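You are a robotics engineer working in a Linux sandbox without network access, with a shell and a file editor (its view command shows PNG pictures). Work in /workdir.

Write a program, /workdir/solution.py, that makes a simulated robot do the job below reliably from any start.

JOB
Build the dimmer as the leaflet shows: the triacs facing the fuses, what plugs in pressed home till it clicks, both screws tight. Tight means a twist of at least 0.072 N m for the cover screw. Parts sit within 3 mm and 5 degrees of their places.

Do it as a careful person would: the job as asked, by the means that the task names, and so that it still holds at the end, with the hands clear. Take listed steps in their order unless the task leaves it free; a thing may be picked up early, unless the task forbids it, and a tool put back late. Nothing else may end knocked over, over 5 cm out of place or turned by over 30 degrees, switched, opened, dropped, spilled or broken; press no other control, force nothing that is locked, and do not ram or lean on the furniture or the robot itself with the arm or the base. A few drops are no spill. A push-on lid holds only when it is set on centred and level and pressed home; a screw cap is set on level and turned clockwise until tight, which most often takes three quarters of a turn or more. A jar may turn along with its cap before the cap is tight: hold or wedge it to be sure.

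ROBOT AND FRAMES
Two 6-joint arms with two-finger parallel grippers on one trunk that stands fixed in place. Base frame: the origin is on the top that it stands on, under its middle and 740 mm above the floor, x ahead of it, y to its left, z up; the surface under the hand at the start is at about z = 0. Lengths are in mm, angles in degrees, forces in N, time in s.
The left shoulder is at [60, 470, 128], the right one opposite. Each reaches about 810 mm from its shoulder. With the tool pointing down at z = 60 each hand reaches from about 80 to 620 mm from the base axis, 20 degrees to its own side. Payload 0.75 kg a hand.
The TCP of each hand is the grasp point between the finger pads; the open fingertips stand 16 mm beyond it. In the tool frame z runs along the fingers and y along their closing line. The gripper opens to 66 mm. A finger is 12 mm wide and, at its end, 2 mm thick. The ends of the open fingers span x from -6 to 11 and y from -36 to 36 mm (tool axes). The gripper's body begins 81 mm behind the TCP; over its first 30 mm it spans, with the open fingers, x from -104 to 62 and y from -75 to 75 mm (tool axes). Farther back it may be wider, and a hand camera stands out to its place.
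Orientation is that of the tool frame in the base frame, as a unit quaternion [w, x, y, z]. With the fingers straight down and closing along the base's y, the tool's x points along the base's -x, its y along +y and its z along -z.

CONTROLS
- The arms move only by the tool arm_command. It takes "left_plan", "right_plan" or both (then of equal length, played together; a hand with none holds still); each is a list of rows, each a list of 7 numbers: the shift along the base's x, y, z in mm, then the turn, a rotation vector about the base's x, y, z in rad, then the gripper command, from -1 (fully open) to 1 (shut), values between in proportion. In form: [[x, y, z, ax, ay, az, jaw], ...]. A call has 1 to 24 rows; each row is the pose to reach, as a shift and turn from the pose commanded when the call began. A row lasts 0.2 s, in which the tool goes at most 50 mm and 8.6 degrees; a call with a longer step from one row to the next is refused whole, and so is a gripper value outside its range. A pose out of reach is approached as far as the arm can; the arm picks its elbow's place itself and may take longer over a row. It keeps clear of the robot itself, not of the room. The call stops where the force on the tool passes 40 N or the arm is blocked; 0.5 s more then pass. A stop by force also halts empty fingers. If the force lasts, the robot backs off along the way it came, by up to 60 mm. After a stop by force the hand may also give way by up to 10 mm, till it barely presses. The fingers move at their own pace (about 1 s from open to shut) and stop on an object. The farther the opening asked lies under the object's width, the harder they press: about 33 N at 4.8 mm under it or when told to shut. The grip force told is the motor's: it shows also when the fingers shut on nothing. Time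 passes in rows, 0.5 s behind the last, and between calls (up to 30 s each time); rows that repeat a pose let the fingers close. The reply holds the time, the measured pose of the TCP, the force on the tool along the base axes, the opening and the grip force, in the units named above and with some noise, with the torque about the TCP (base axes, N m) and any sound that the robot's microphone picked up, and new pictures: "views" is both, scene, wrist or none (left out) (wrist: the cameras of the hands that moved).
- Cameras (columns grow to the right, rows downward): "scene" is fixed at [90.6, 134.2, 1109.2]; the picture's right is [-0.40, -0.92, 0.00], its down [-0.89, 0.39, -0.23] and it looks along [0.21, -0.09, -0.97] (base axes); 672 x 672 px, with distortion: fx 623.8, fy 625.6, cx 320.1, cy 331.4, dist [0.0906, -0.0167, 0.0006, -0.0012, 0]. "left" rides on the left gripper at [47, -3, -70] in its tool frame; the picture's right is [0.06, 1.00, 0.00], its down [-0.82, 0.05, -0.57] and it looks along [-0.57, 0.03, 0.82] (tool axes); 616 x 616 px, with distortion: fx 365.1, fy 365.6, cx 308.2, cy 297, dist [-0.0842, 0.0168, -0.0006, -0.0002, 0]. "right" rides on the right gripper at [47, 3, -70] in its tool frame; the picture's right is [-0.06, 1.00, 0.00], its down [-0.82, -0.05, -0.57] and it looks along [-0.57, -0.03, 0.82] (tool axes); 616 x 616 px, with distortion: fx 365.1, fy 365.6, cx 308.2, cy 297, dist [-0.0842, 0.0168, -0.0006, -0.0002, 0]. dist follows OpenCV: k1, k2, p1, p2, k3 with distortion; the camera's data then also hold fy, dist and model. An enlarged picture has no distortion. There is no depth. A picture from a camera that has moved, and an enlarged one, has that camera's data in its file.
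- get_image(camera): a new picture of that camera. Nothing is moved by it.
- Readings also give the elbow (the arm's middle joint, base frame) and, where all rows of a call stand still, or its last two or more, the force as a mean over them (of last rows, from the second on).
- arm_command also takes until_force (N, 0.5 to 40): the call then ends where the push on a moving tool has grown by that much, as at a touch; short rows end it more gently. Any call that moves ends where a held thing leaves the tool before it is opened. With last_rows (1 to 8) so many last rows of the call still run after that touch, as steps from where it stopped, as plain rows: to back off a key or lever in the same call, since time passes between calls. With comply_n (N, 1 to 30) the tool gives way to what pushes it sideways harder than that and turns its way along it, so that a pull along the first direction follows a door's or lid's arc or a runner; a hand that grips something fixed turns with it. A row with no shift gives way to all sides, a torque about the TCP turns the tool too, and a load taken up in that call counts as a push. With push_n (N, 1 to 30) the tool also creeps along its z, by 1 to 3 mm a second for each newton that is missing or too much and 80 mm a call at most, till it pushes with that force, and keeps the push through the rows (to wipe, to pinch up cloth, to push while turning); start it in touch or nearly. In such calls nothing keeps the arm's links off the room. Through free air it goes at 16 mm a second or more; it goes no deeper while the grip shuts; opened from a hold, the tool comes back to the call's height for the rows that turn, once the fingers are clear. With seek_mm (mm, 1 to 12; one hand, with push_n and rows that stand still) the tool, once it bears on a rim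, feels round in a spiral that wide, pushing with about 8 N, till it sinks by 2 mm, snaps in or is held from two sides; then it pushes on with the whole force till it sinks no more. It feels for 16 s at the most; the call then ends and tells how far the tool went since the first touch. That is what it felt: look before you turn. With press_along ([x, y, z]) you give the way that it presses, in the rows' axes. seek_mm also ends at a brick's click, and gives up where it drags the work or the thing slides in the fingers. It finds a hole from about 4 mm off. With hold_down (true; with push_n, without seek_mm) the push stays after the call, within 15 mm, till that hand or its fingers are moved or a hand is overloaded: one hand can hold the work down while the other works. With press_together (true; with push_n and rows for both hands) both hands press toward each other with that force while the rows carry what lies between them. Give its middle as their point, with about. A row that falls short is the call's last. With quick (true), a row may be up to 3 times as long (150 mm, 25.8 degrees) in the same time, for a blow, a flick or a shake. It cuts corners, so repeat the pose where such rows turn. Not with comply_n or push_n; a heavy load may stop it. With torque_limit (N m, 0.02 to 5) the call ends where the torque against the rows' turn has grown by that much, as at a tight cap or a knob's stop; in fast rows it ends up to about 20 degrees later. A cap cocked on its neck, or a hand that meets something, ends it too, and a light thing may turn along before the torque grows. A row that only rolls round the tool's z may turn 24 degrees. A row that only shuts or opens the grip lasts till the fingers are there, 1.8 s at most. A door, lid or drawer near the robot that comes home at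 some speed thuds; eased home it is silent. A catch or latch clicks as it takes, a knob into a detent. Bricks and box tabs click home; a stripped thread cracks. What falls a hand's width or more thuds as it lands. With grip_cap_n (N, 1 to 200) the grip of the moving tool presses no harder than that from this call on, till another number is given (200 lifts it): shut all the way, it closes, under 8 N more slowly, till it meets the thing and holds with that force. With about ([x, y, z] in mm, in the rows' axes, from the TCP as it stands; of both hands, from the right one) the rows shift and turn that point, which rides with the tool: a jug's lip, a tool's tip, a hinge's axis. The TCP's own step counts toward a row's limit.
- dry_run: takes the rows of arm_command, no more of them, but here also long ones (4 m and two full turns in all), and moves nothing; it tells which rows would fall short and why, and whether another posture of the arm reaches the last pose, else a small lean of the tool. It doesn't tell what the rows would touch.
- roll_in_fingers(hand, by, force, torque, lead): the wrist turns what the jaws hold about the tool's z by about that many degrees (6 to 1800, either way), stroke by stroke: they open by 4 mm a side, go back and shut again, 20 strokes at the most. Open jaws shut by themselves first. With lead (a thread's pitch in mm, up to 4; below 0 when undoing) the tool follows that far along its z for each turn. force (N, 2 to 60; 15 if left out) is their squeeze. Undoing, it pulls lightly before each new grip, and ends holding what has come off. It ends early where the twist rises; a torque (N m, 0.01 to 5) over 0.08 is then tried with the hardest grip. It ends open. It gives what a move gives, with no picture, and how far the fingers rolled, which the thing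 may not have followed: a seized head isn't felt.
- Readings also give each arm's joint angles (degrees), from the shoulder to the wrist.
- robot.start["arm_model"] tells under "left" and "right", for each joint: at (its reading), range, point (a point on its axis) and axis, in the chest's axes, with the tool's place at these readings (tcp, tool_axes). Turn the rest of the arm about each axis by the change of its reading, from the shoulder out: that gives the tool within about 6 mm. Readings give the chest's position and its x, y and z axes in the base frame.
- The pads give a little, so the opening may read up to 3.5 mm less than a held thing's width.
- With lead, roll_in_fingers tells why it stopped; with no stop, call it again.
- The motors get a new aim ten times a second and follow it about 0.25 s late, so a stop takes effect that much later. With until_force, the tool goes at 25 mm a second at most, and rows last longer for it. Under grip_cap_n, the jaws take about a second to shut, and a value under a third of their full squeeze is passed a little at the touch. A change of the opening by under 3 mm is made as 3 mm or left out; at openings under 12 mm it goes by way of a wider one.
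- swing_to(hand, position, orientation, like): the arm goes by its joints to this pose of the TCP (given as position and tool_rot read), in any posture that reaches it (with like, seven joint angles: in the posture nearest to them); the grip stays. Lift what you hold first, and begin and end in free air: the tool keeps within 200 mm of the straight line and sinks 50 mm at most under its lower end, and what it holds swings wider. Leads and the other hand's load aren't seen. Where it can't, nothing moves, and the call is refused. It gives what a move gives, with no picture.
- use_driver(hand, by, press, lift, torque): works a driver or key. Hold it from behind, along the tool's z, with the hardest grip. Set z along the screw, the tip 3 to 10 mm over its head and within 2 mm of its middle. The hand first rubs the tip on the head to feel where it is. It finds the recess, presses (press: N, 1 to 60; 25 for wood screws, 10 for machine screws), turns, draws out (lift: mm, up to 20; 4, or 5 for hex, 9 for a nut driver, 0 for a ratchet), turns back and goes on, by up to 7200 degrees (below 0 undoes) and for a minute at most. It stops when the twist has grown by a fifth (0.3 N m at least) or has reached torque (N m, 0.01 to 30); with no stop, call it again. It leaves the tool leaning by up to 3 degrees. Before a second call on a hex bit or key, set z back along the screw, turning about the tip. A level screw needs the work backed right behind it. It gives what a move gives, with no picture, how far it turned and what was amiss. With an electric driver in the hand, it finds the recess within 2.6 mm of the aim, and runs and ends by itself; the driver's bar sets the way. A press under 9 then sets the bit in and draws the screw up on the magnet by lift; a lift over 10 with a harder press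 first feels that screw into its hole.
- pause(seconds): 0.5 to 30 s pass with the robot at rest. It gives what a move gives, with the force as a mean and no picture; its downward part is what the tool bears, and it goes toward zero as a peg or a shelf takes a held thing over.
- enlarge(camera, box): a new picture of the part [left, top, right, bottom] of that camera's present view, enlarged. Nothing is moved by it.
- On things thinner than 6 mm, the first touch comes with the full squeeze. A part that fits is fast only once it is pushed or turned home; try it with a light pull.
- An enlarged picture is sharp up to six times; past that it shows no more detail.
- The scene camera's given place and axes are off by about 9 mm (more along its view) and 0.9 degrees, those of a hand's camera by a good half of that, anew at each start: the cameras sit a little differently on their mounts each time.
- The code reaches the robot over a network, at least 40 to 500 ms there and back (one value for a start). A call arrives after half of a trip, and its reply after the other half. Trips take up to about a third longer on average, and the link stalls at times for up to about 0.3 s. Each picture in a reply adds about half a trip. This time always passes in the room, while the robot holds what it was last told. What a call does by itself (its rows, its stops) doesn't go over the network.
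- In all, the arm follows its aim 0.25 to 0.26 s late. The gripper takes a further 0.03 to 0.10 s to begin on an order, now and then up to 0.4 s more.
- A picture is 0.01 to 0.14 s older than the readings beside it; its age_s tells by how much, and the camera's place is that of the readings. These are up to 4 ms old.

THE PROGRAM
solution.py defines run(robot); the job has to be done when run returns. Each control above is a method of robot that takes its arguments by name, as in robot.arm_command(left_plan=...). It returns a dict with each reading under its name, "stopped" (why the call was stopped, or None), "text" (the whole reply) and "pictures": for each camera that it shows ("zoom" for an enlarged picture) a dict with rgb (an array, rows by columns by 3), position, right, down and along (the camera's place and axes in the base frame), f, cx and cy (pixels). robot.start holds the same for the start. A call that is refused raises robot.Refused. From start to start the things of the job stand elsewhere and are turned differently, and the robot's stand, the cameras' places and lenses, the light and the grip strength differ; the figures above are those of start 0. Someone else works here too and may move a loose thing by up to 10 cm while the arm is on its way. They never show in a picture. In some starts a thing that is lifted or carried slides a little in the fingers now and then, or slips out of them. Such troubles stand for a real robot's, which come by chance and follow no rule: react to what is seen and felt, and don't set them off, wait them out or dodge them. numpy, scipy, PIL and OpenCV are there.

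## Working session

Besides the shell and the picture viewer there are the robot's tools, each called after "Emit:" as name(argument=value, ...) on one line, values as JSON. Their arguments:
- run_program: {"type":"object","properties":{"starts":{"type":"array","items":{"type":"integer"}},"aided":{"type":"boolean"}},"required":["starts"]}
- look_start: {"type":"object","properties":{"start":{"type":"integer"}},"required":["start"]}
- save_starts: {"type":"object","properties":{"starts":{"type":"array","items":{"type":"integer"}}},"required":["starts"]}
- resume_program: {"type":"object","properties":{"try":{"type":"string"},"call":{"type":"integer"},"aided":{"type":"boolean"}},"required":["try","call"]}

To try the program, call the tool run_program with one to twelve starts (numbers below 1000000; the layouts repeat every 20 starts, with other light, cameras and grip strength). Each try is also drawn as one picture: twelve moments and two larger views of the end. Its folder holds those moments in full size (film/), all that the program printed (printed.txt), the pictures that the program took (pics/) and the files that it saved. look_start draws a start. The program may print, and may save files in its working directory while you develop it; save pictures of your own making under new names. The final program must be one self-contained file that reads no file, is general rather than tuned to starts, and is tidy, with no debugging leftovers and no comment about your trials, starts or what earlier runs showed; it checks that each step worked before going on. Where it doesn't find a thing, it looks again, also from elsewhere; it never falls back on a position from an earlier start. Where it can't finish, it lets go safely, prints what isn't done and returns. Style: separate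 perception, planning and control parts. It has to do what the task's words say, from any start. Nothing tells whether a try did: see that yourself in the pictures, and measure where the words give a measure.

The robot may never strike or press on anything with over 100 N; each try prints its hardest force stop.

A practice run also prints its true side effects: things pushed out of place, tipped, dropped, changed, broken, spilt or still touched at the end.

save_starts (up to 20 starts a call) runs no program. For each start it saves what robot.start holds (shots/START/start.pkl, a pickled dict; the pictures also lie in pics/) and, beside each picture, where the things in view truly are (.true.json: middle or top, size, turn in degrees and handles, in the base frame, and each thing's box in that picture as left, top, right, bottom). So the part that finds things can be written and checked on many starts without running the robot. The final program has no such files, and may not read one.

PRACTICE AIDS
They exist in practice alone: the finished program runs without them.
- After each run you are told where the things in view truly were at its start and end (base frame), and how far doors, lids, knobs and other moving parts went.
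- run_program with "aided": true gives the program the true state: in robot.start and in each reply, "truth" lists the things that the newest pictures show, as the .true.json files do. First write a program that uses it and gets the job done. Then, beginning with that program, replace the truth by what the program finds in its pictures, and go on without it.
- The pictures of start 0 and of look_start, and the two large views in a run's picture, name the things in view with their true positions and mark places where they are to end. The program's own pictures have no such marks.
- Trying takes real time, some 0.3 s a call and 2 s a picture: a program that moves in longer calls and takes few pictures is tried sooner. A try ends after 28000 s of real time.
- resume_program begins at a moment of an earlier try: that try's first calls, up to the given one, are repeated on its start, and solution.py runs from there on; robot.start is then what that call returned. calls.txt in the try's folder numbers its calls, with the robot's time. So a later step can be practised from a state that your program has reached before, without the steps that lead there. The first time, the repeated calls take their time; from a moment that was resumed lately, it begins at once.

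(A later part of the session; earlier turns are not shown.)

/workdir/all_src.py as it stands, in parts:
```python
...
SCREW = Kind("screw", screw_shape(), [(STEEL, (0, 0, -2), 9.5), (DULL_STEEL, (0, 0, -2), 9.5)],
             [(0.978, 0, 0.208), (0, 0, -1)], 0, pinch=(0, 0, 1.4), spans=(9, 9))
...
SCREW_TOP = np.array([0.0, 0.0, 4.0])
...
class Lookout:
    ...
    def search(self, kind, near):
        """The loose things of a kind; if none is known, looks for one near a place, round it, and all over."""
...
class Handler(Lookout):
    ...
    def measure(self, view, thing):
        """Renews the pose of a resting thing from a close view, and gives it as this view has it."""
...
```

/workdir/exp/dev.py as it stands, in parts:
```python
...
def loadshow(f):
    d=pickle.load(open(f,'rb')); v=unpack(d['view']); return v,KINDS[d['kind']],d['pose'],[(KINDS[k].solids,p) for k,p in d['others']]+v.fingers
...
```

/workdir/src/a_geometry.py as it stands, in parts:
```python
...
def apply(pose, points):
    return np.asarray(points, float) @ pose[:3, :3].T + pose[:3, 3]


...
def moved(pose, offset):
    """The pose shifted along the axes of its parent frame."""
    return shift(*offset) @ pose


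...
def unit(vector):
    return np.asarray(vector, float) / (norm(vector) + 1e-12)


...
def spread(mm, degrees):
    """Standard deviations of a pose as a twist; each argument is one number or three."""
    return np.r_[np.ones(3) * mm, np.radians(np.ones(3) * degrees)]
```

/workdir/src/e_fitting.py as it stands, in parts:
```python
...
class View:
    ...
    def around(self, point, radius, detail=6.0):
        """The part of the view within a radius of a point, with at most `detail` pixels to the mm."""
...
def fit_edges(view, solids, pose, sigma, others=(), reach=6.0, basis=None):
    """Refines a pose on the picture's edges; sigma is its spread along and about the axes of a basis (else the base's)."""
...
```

View /tmp/a.png

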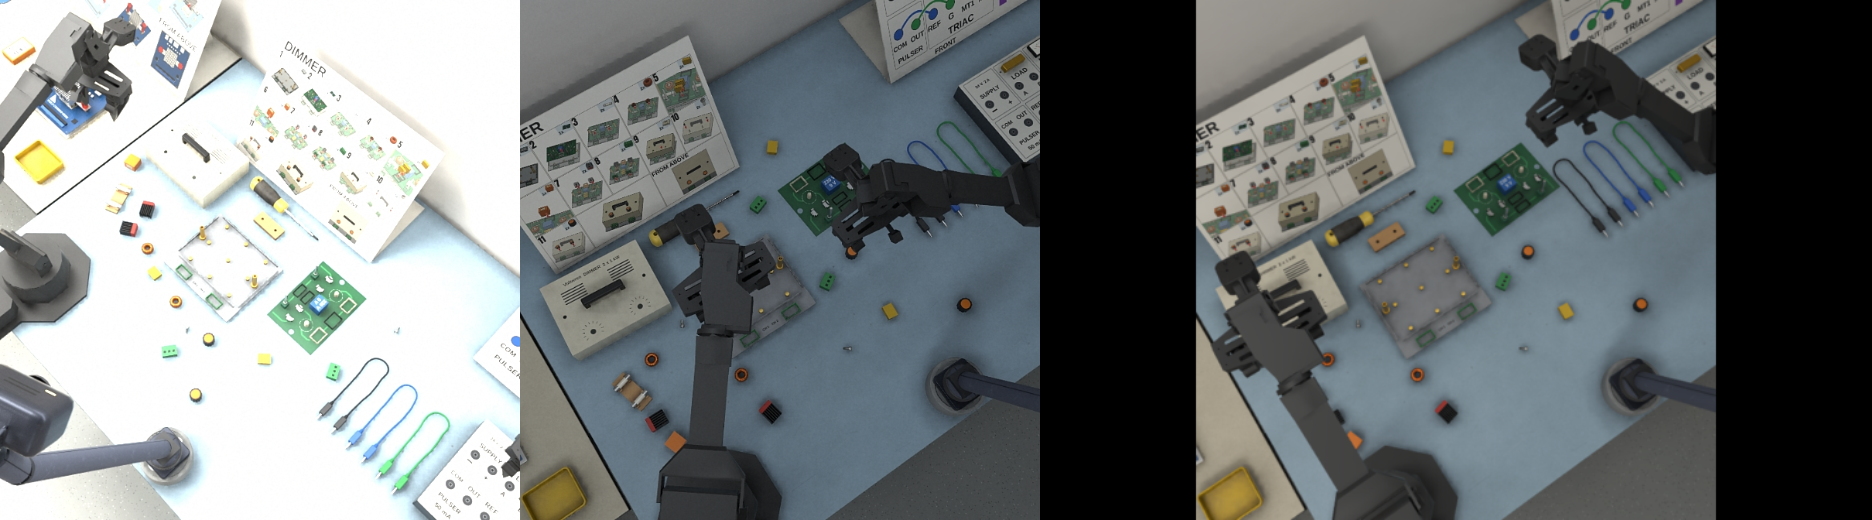

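```bash
cd /workdir && grep -n "def levelled" -A6 src/a_geometry.py; sed -n '/^def fit_edges/,$p' src/e_fitting.py | head -34; cat > exp/t_depth.py <<'EOF'
from dev import *
import dev
for r in ('149','144','151','155','145','147'):
  L=open(f'/workdir/runs/058_start{r}/log.txt').read()
  for f in sorted(glob.glob(f'/workdir/runs/058_start{r}/show/*measure.pkl'))[:60]:
    v,k,pose,oth=loadshow(f)
    if k is not SCREW: continue
    ray=unit(apply(pose,SCREW_TOP)-v.pose[:3,3])
    if ray[2]<-0.62: continue
    c=int(os.path.basename(f)[:4])
    if c>720 and r=='149': break
    g=re.search(r'\[%d\|.*?measure.*\n(?:.*(?:app|grasp).*\n)*(.*)'%c,L)[1][8:30]
    w=v.around(pose[:3,3],20)
    ds=np.arange(-12,13,2.); fits=[fit_edges(w,k.solids,moved(pose,d*ray),spread(2,(2,2,5)),oth,3.0) for d in ds]
    print(r,c,'el %.0f'%np.degrees(np.arcsin(-ray[2])),'z %.1f'%pose[2,3],[x.count for x in fits],'best d',[round(float((x.pose-pose)[:3,3]@ray),1) for x in sorted(fits,key=lambda x:-x.count)[:3]],g)
EOF
timeout 200 ./py exp/t_depth.py | sed 's/np.int64//g; s/[()]//g'
```

```text
119:def levelled(pose, like):
120-    """A pose with its height and tilt taken from another."""
121-    turn = heading((pose[:3, :3] @ like[:3, :3].T)[:, 0])
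122-    return frame(rot_z(turn)[:3, :3] @ like[:3, :3], (*pose[:2, 3], like[2, 3]))
123-
124-
125-def spread(mm, degrees):
def fit_edges(view, solids, pose, sigma, others=(), reach=6.0, basis=None):
    """Refines a pose on the picture's edges; sigma is its spread along and about the axes of a basis (else the base's)."""
    prior, within = pose, inverse(shift(*pose[:3, 3]) if basis is None else basis) @ pose
    axes = np.kron(np.eye(2), within[:3, :3])
    axes[:3, 3:] = np.cross(within[:3, 3], within[:3, :3].T).T
    stiffness = axes.T @ np.diag(1 / np.asarray(sigma) ** 2) @ axes
    nudges = [from_twist(row) for row in np.diag([0.01] * 3 + [1e-4] * 3)]
    result = Fit(pose)
    for stage in (reach, max(2.5, reach / 2), 2.0):
        outline = Outline(view, solids, pose, others)
        if len(outline.points) < 8:
            return Fit(pose)
        for _ in range(2):
            pixels, normals, offsets, found = outline.match(view, pose, stage)
            slopes = np.stack([((view.project(apply(pose @ nudge, outline.points)) - pixels) * normals).sum(1)
                               for nudge in nudges], 1) / ([0.01] * 3 + [1e-4] * 3)
            pull = stiffness @ to_twist(inverse(pose) @ prior)
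            trust = min(1.0, 60.0 / max(found.sum(), 1)) / math.hypot(0.5, 0.2 * view.scale(pose[:3, 3])) ** 2
            step = np.zeros(6)
            for width in np.linspace(stage, max(0.6, stage / 4), 6):
                weights = trust * found / (1 + ((offsets - slopes @ step) / width) ** 2) ** 2
                information = slopes.T @ (slopes * weights[:, None])
                step = np.linalg.solve(information + stiffness, slopes.T @ (weights * offsets) + pull)
            pose = pose @ from_twist(step)
            good = found & (np.abs(offsets - slopes @ step) < 1.2)
            result = Fit(pose, good.mean(), int(good.sum()), information)
    return result


def search_edges(view, solids, pose, trials, width, others=()):
    """The best of some trial poses near a pose, judged by the edges that show at that pose."""
    outline = Outline(view, solids, pose, others, limit=300)
    if len(outline.points) < 8:
        return pose, 0.0
149 553 el 28 z 4.4 [82, 75, 74, 82, 88, 85, 95, 97, 129, 121, 123, 123, 117] best d [6.6, 7.4, 7.9] 5] MOVE left screw [47
149 556 el 27 z 4.6 [80, 82, 77, 82, 97, 91, 89, 96, 120, 119, 121, 119, 118] best d [7.2, 6.4, 6.7] 6]   gripped 0.0 9 24.
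149 594 el 26 z 4.5 [91, 88, 80, 71, 86, 85, 87, 91, 110, 112, 115, 111, 103] best d [7.3, 6.8, 7.7] 4] MOVE left screw [36
149 597 el 27 z 4.5 [88, 86, 74, 90, 96, 95, 90, 96, 121, 118, 118, 117, 110] best d [6.1, 6.5, 7.0] 5]   gripped 0.0 9 24.
149 617 el 28 z 4.5 [70, 78, 74, 74, 85, 83, 81, 77, 114, 116, 113, 117, 115] best d [7.8, 7.0, 8.4] 5] MOVE left screw [48
149 620 el 27 z 4.6 [80, 80, 80, 80, 85, 92, 84, 85, 115, 114, 118, 113, 116] best d [8.2, 9.1, 7.3] 6]   gripped 0.0 9 22.
149 640 el 27 z 4.5 [76, 74, 78, 85, 84, 90, 81, 82, 119, 116, 118, 119, 113] best d [6.6, 7.8, 7.4] 7]   gripped 0.0 9 23.
149 662 el 27 z 4.7 [77, 77, 76, 76, 88, 92, 85, 90, 117, 111, 116, 116, 110] best d [6.7, 7.7, 8.1] 6]   gripped 0.0 9 23.
149 683 el 27 z 4.5 [84, 81, 82, 84, 89, 86, 86, 93, 116, 120, 119, 118, 112] best d [7.0, 7.3, 7.8] 8]   gripped 0.0 9 24.
149 705 el 26 z 4.5 [79, 80, 78, 81, 87, 85, 84, 83, 123, 119, 117, 110, 114] best d [6.9, 7.4, 7.8] 4]   gripped 0.0 9 24.
144 526 el 37 z 4.6 [73, 85, 97, 121, 125, 126, 122, 117, 122, 119, 115, 103, 98] best d [-0.6, -1.3, 0.8] 2]   gripped 7.8 9 29.
144 567 el 33 z 3.8 [56, 53, 80, 83, 85, 105, 101, 110, 114, 107, 117, 109, 92] best d [5.8, 5.0, 4.6] 8]   gripped 0.0 9 22.
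144 605 el 29 z 4.8 [42, 37, 40, 41, 42, 40, 41, 37, 35, 32, 30, 37, 29] best d [-11.0, -3.6, -5.6] 3] TROUBLE 15 fit the 
144 638 el 34 z 3.8 [73, 63, 84, 84, 105, 108, 112, 118, 122, 115, 121, 115, 112] best d [5.0, 5.9, 4.5] 4]   gripped 7.5 9 29.
151 680 el 30 z 3.8 [76, 86, 88, 127, 127, 127, 127, 122, 129, 122, 89, 86, 85] best d [1.5, -1.0, -0.3] 4]   gripped 7.8 9 32.
151 722 el 32 z 4.4 [62, 71, 72, 70, 80, 82, 82, 82, 100, 102, 94, 97, 93] best d [5.9, 5.2, 7.0] 2]   gripped 0.0 9 25.
151 747 el 32 z 4.4 [58, 75, 68, 75, 79, 79, 73, 86, 97, 99, 98, 99, 99] best d [5.7, 7.0, 8.1] 4] MOVE left screw [16
151 750 el 30 z 4.6 [72, 79, 76, 78, 78, 77, 80, 77, 109, 106, 108, 107, 108] best d [5.5, 6.6, 7.9] 7]   gripped 7.5 9 32.
155 548 el 37 z 4.2 [72, 81, 97, 103, 115, 113, 113, 112, 112, 104, 75, 71, 61] best d [-1.4, -0.6, -0.1] 1]   gripped 7.8 9 33.
155 564 el 28 z 4.9 [73, 81, 91, 90, 111, 118, 115, 111, 109, 88, 93, 97, 83] best d [-0.5, -0.2, -1.0] 5]   gripped 7.8 9 33.
155 608 el 34 z 4.8 [70, 54, 61, 77, 85, 79, 87, 84, 82, 81, 79, 67, 75] best d [-0.1, -1.3, 0.7] 0]   gripped 7.6 9 32.
145 555 el 31 z 4.5 [81, 88, 75, 78, 85, 90, 119, 122, 124, 118, 121, 118, 120] best d [4.9, 4.5, 5.7] 7]   gripped 7.7 9 33.
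145 598 el 34 z 4.1 [65, 76, 79, 97, 111, 112, 110, 116, 110, 111, 94, 88, 77] best d [1.2, 0.1, -0.7] 8]   gripped 7.7 9 33.
147 523 el 30 z 3.2 [82, 74, 83, 114, 113, 117, 110, 113, 112, 110, 115, 71, 75] best d [0.9, 3.3, -0.2] 3]   gripped 7.8 9 27.
147 565 el 31 z 4.0 [80, 73, 83, 70, 73, 83, 89, 104, 104, 111, 106, 101, 104] best d [6.2, 6.8, 4.7] 6] MOVE left screw [46
147 568 el 32 z 4.1 [71, 79, 84, 84, 78, 85, 91, 117, 115, 112, 113, 108, 104] best d [4.8, 5.5, 7.0] 6]   gripped 7.6 9 26.
```

Emit:
save_starts(starts=[150,143,200,201,202,203,204,205,206,207,208,209,210,211,212,213,214,215,216,217])

```text
shots/150: start.pkl, pics/000_scene.true.json, pics/000_right.true.json, pics/000_left.true.json
shots/143: start.pkl, pics/000_scene.true.json, pics/000_right.true.json, pics/000_left.true.json
shots/200: start.pkl, pics/000_scene.true.json, pics/000_right.true.json, pics/000_left.true.json
shots/201: start.pkl, pics/000_scene.true.json, pics/000_right.true.json, pics/000_left.true.json
shots/202: start.pkl, pics/000_scene.true.json, pics/000_right.true.json, pics/000_left.true.json
shots/203: start.pkl, pics/000_scene.true.json, pics/000_right.true.json, pics/000_left.true.json
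shots/204: start.pkl, pics/000_scene.true.json, pics/000_right.true.json, pics/000_left.true.json
shots/205: start.pkl, pics/000_scene.true.json, pics/000_right.true.json, pics/000_left.true.json
shots/206: start.pkl, pics/000_scene.true.json, pics/000_right.true.json, pics/000_left.true.json
shots/207: start.pkl, pics/000_scene.true.json, pics/000_right.true.json, pics/000_left.true.json
shots/208: start.pkl, pics/000_scene.true.json, pics/000_right.true.json, pics/000_left.true.json
shots/209: start.pkl, pics/000_scene.true.json, pics/000_right.true.json, pics/000_left.true.json
shots/210: start.pkl, pics/000_scene.true.json, pics/000_right.true.json, pics/000_left.true.json
shots/211: start.pkl, pics/000_scene.true.json, pics/000_right.true.json, pics/000_left.true.json
shots/212: start.pkl, pics/000_scene.true.json, pics/000_right.true.json, pics/000_left.true.json
shots/213: start.pkl, pics/000_scene.true.json, pics/000_right.true.json, pics/000_left.true.json
shots/214: start.pkl, pics/000_scene.true.json, pics/000_right.true.json, pics/000_left.true.json
shots/215: start.pkl, pics/000_scene.true.json, pics/000_right.true.json, pics/000_left.true.json
shots/216: start.pkl, pics/000_scene.true.json, pics/000_right.true.json, pics/000_left.true.json
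shots/217: start.pkl, pics/000_scene.true.json, pics/000_right.true.json, pics/000_left.true.json
```

```bash
cd /workdir && ls && wc -l src/*.py && ls shots | head -50 && ls runs | tail -15
```

```text
all_src.py
bak
build
cfg.json
exp
lg
mosaic.py
pics
py
res
runs
shots
solution.py
src
start0
   128 src/a_geometry.py
   137 src/b_solids.py
   217 src/c_models.py
    53 src/d_kinematics.py
   224 src/e_fitting.py
   345 src/f_finding.py
    54 src/g_calibration.py
   127 src/h_world.py
   377 src/i_planning.py
   249 src/j_arm.py
   105 src/k_looking.py
   237 src/l_skills.py
   145 src/m_screws.py
   175 src/n_job.py
  2573 total
0
1
10
11
12
13
14
143
15
150
16
17
18
19
2
200
201
202
203
204
205
206
207
208
209
210
211
212
213
214
215
216
217
3
4
5
6
7
8
9
056_start134
057_start124
057_start132
058_start141
058_start143
058_start144
058_start145
058_start146
058_start147
058_start148
058_start149
058_start150
058_start151
058_start155
058_start159
```

```bash
cd /workdir && cat src/n_job.py src/m_screws.py
```

```text
# ======================================================================================
# The job
# ======================================================================================

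TRIES = 8


class Builder(Fitter):
    """Goes through the leaflet step by step, and starts a step afresh where it goes wrong."""

    def __init__(self, robot):
        super().__init__(robot)
        self.seats = leaflet()

    def steps(self):
        """What is to be done, in order: words for it, the action and what it is done to."""
        steps = [("find the parts", self.survey)]
        for seat in self.seats:
            steps.append((f"fit the {seat.kind.name}", self.fill, seat))
        screws = [seat for seat in self.seats if seat.kind is SCREW]
        knobs = sum(seat.kind is KNOB for seat in self.seats)
        steps[-knobs:-knobs] = [*(("run the screw down", self.screw_in, seat) for seat in screws),
                                *(("tighten the screw", self.screw_tight, seat) for seat in screws),
                                ("put the screwdriver back", self.return_driver)]
        return steps

    def survey(self):
        self.world.things = [self.find_base()]
        self.left.calibration.sightings.clear()
        self.calibrate(self.left, self.world.things[0], 7)
        self.world.take_stock(self.sweep(), unusual=False)
        if any(map(self.world.missing, STOCK)):
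            self.world.take_stock(self.sweep(95))

    def last_place(self):
        return (self.handled or self.world.topmost()).pose[:3, 3]

    def engage(self, arm):
        """Clears the table for one arm; says whether that arm was ready to work."""
        self.park(arm.partner)
        if len(arm.calibration.sightings) >= 3:
            return True
        self.calibrate(arm, (self.world.loose(BOARD) or [self.world.topmost()])[0], 6)
        return False

    def choose(self, seat, goal):
        """The thing to go into a seat and the next move for it, or else a move for the holder that it lies on."""
        if not self.world.loose(seat.kind):
            self.park(self.right)
        things = sorted(self.search(seat.kind, self.last_place()),
                        key=lambda thing: (thing is not self.handled, round(tilt(thing.kind, thing.pose, goal) / 45)))
        for bold, thing in itertools.product((False, True), things):
            planner = Planner(self.world, (self.left, self.right), thing, bold)
            if move := planner.next_move(seat, goal):
                return thing, thing, move
            for holder in () if self.dragged else self.world.all_of(HOLDER):
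                if gap(thing.pose, holder.pose)[0] < 35 and (move := planner.drag(holder, seat, goal)):
                    return thing, holder, move
            if bold and (move := planner.rough_move(seat, goal)):
                return thing, thing, move
        self.handled = things[0]
        self.world.doubt(things[0])
        raise Trouble(f"there is no way to take the {seat.kind.name}")

    def fill(self, seat):
        """Brings a thing into a seat, setting it down on the way where it has to be turned or handed on."""
        carrier = self.world.all_of(seat.carrier)[0]
        for _ in range(12):
            if seat.thing is not None:
                return
            self.handled, thing, move = self.choose(seat, carrier.pose @ seat.pose)
            arm = move.arm
            P('MOVE', arm.side, thing.kind.name, thing.pose[:3, 3], 'cost', round(move.cost), 'lean', round(lean_of(thing.pose @ inverse(move.hold))), round(lean_of(move.target @ inverse(move.hold))), move.final or move.target[:3, 3]) #dev
            if not self.engage(arm):
                continue
            if thing.kind is HOLDER:
                self.drag(thing, self.handled, move)
                continue
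            if move.final and thing.kind in LARGE:
                place = inverse(carrier.pose) @ move.target
                self.hover(arm, moved(move.target @ inverse(move.hold), 50 * UP))
                move = move._replace(target=self.measure_carrier(arm.look(), carrier) @ place)
            if self.take(thing, move):
                arm.rise(20)
                if move.final:
                    self.insert(move, seat, carrier)
                    seat.thing = thing
                else:
                    self.set_down(move)
        raise Trouble(f"the {seat.kind.name} does not get to its seat")

    def screw_in(self, seat):
        """Runs a screw down, and once more if a look shows that it has not followed the fingers."""
        self.fill(seat)
        self.handled = seat.thing
        self.run_down(seat)
        seat.height = self.see_screw(seat) or 0.0
        if seat.height > 2.5:
            self.run_down(seat)

    def screw_tight(self, seat):
        if self.left.load is None:
            self.take_driver(self.last_place())
        self.tighten(seat)

    def return_driver(self):
        """Lays the screwdriver down, and sees that it lies where it did."""
        for _ in range(3):
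            if self.left.load is not None:
                self.put_back(self.left)
            self.world.take_stock(self.views_of([self.driver_home[:2, 3]]))
            pose = self.search(DRIVER, self.last_place())[0].pose
            P('  driver lies', gap(pose, self.driver_home)[0], angle_between(pose[:3, 2], self.driver_home[:3, 2])) #dev
            if gap(pose, self.driver_home)[0] < 35 and angle_between(pose[:3, 2], self.driver_home[:3, 2]) < 20:
                return
            self.take_driver(self.last_place())
        raise Trouble("the screwdriver is not back in its place")

    def free(self, arm):
        """Gets a hand clear and empty."""
        if arm.load is None:
            arm.grip(max(arm.wanted_opening, arm.opening + 8))
        if arm.pose[2, 3] < 200:
            arm.rise(35)
        if arm.load is not None and arm.opening < 1:
            P('  dropped', arm.load.kind.name) #dev
            self.world.things.remove(arm.load)
            arm.load.ride(None)
            arm.load = None
        if arm.load is not None:
            self.put_back(arm)

    def recover(self, seat=None):
        """After trouble: empties the hands, then looks again at the dimmer and at where the work was."""
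        self.free(self.right)
        self.free(self.left)
        self.park(self.right)
        if len(self.left.calibration.sightings) >= 3:
            dimmer = self.world.topmost()
            views = self.views_of([self.last_place()[:2], dimmer.pose[:2, 3]])
            for view in views[1:]:
                with contextlib.suppress(Trouble):
                    self.measure_carrier(view, dimmer, (8, 100))
            if seat is not None and seat.kind is SCREW:
                self.review_screw(seat)
            self.world.take_stock(views)

    def attempt(self, words, action, *arguments):
        """Does one step; says whether it got done."""
        self.world.tried.clear()
        for tries in range(TRIES):
            try:
                if tries:
                    self.recover(*arguments)
                action(*arguments)
                return True
            except Trouble as trouble:
                print(f"Could not {words} yet: {trouble}.")
                P('TROUBLE', words, trouble) #dev
        return False

    def build(self):
        steps = self.steps()
        while steps and self.attempt(*steps[0]):
            steps.pop(0)
        for arm in (self.right, self.left):
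            for action in (self.free, self.let_go, self.park):
                with contextlib.suppress(Trouble):
                    action(arm)
        print("Not done: " + ", ".join(words for words, *_ in steps) + "." if steps else "The dimmer is built.")


def run(robot):
    Builder(robot).build()

# ======================================================================================
# Control, part 4: the cover screws and the screwdriver
# ======================================================================================

FINGER_STROKE, DRIVER_STROKE = 300.0, 200.0  # degrees
PITCH = 0.8
TIGHT = 0.28  # N m as read, which includes the wrist's friction
TIP_UNSEEN = np.array([-1.8, 0.0, 2.5])  # the driver's tip as the hand camera shows it lies so far from where it bears
SCREW_IN_FINGERS = shift(3.0, 0.0, 16.0)


def hole_of(seat):
    """The middle of the rim of a screw's hole, on the cover."""
    return shift(*seat.pose[:2, 3], COVER_HEIGHT)


class Fitter(Handler):
    """Runs the screws down with the fingers, then tightens them with the screwdriver."""

    driver_home = handled = None

    def over_hole(self, seat, point, roll, lean=0.0):
        """A frame at a point over a screw's hole, its z down and rolled so far from the way the arm faces."""
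        place = apply(self.world.topmost().pose @ hole_of(seat), point)
        return moved(posture("left", place, lean, 0, -roll), place)

    def driver_at(self, seat, point):
        """The pose of the tool that has the screwdriver's tip at a point over a screw; it leans only to reach."""
        to_tool = inverse(self.spindle(self.left))
        for lean in range(9):
            joints = backward("left", self.over_hole(seat, SCREW_TOP + 30 * UP, 0, lean) @ to_tool)
            if joints is not None and joints[2] > 34:
                return self.over_hole(seat, SCREW_TOP + point, -DRIVER_STROKE / 2, lean) @ to_tool
        raise Trouble("the screw is too far away for the screwdriver")

    def see_screw(self, seat):
        """Looks at a screw's hole, aslant and then from above; gives the height of the screw in it, or None."""
        arm, cover = self.left, self.world.topmost()
        place = apply(cover.pose, seat.pose[:3, 3])
        for distance, slant in ((150, 0.6), (140, 0.0)):
            view = self.look_at(arm, place, distance, slant * unit((place - SHOULDERS["left"]) * (1, 1, 0)) - UP)
            hole = self.measure_carrier(view, cover) @ hole_of(seat)
            view = arm.look_closely(view, hole[:3, 3], 16)
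            height = screw_height(view, hole, self.world.scene(view, *self.world.all_of(SCREW)))
            if height is not None:
                return height
        return None

    def review_screw(self, seat):
        """After trouble: brings the world into line with what is in a screw's hole."""
        height, screw = self.see_screw(seat), Thing(SCREW, seat.pose)
        screw.carrier, seat.thing = self.world.topmost(), None
        self.world.things = [thing for thing in self.world.things if thing.kind is not SCREW or not thing.overlaps(screw)]
        seat.height = STANDING if height is None else max(height, seat.height)
        if height is not None:
            self.world.things.append(screw)
            seat.thing = screw

    def run_down(self, seat):
        """Turns a screw in by its head, the fingertips just clear of the cover."""
        arm, to_tool = self.left, inverse(SCREW_IN_FINGERS)
        arm.set_opening(19.0)
        self.hover(arm, self.over_hole(seat, 16 * UP, -FINGER_STROKE / 2) @ to_tool)
        while seat.height > 0:
            self.measure_carrier(arm.look(), self.world.topmost())
            arm.approach(self.over_hole(seat, max(seat.height - 1.0, 0.7) * UP, -FINGER_STROKE / 2) @ to_tool, 1.2)
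            arm.grip(0.0)
            P('  stroke', round(seat.height, 2), arm.opening, apply(inverse(arm.pose), seat.thing.pose[:3, 3])) #dev
            if not 6.0 < arm.opening < 10.5:
                raise Trouble("the fingers missed the screw's head")
            arm.roll(FINGER_STROKE, SCREW_IN_FINGERS)
            seat.height -= PITCH * FINGER_STROKE / 360
            P('     end', arm.opening, apply(inverse(arm.pose), seat.thing.pose[:3, 3]), arm.reply['left_moment'][2], arm.force) #dev
            arm.grip(19.0)
            arm.rise(10)
            if seat.height > 0:
                arm.roll(-FINGER_STROKE, SCREW_IN_FINGERS)

    def swivel(self, arm, end, spot):
        """Sets the screwdriver's tip on a spot and lowers the tool to a pose, so that it turns between the fingers."""
        start = moved(end, spot + UP - apply(end @ arm.load.local, DRIVER_TIP))
        self.hover(arm, moved(start, 8 * UP))
        a, b = apply(start, PINCH) - spot, apply(end, PINCH) - spot
        shares = np.r_[np.linspace(0, 0.9, 12), 0.95, 0.98, 1, 1]
        arc = [np.interp(share, (0, 1), (norm(a) - 1, norm(b))) * unit(a + (b - a) * share) - a for share in shares]
        arm.play([arm.solve(moved(start, offset)) for offset in (4 * UP, *arc)])
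        P('  swivelled', arm.pose[:3, 3] - end[:3, 3], arm.force, arm.opening) #dev

    def take_driver(self, near):
        """Picks the screwdriver up and turns it to lie along the fingers."""
        arm = self.left
        for _ in range(3):
            self.handled = driver = self.search(DRIVER, near)[0]
            if self.take(driver, Planner(self.world, (arm,), driver, True).driver_grasp(driver.pose)):
                break
        else:
            raise Trouble("the screwdriver does not lie still")
        if self.driver_home is None:
            self.driver_home = arm.taken[1]
        arm.rise(20)
        end, length = Planner(self.world, (arm,), driver).swivel()
        if end is None:
            raise Trouble("no room to turn the screwdriver")
        self.swivel(arm, end, apply(end, PINCH + length * UP))
        driver.local = shift(*PINCH + length * UP) @ rot_y(180) @ shift(*-DRIVER_TIP)
        arm.rise(30)
        self.measure_load(arm, arm.look())

    def spindle(self, arm):
        """The screwdriver's tip in the tool's frame, its z in line with the wrist: a roll about that spares the arm."""
        tip = apply(arm.load.local, DRIVER_TIP) + TIP_UNSEEN
        if angle_between(arm.load.local[:3, 2], -UP) > 9:
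            raise Trouble("the screwdriver is askew in the fingers")
        return shift(*tip) @ aligning(UP, tip + HAND_LENGTH * UP)

    def tighten(self, seat):
        """Turns a screw with the screwdriver until it holds against the turn."""
        arm = self.left
        for nudge in 2 * NUDGES[:5]:
            self.hover(arm, self.driver_at(seat, 22 * UP))
            view = arm.look()
            self.measure_load(arm, view)
            self.measure_carrier(view, self.world.topmost())
            spindle, tool = self.spindle(arm), self.driver_at(seat, nudge)
            arm.approach(moved(tool, 6 * UP), 0.8, point=spindle[:3, 3])
            arm.glide(moved(tool, -13 * UP), 1.5)
            P('  driver in', spindle[:3, 3], apply(arm.pose, spindle[:3, 3]) - apply(self.world.topmost().pose @ hole_of(seat), SCREW_TOP), arm.force, arm.joints) #dev
            tight = arm.twist(DRIVER_STROKE, spindle, TIGHT)
            P('  twisted', tight, apply(arm.pose, spindle[:3, 3]) - apply(self.world.topmost().pose @ hole_of(seat), SCREW_TOP), arm.force, arm.reply['left_moment'], arm.joints) #dev
            arm.unwind(spindle)
            arm.rise(24)
            P('  out', arm.force, arm.reply['left_moment']) #dev
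            if tight:
                return
        raise Trouble("the screw does not get tight")

    def put_back(self, arm):
        """As for other things; the screwdriver goes to where it first lay, its tip touching first."""
        if arm.load.kind is not DRIVER:
            return super().put_back(arm)
        move = Planner(self.world, (arm,), arm.load, True).driver_grasp(self.driver_home)
        self.swivel(arm, moved(move.target @ inverse(move.hold), -UP), apply(move.target, DRIVER_TIP))
        return self.release(arm, None, move.target, 45)
```

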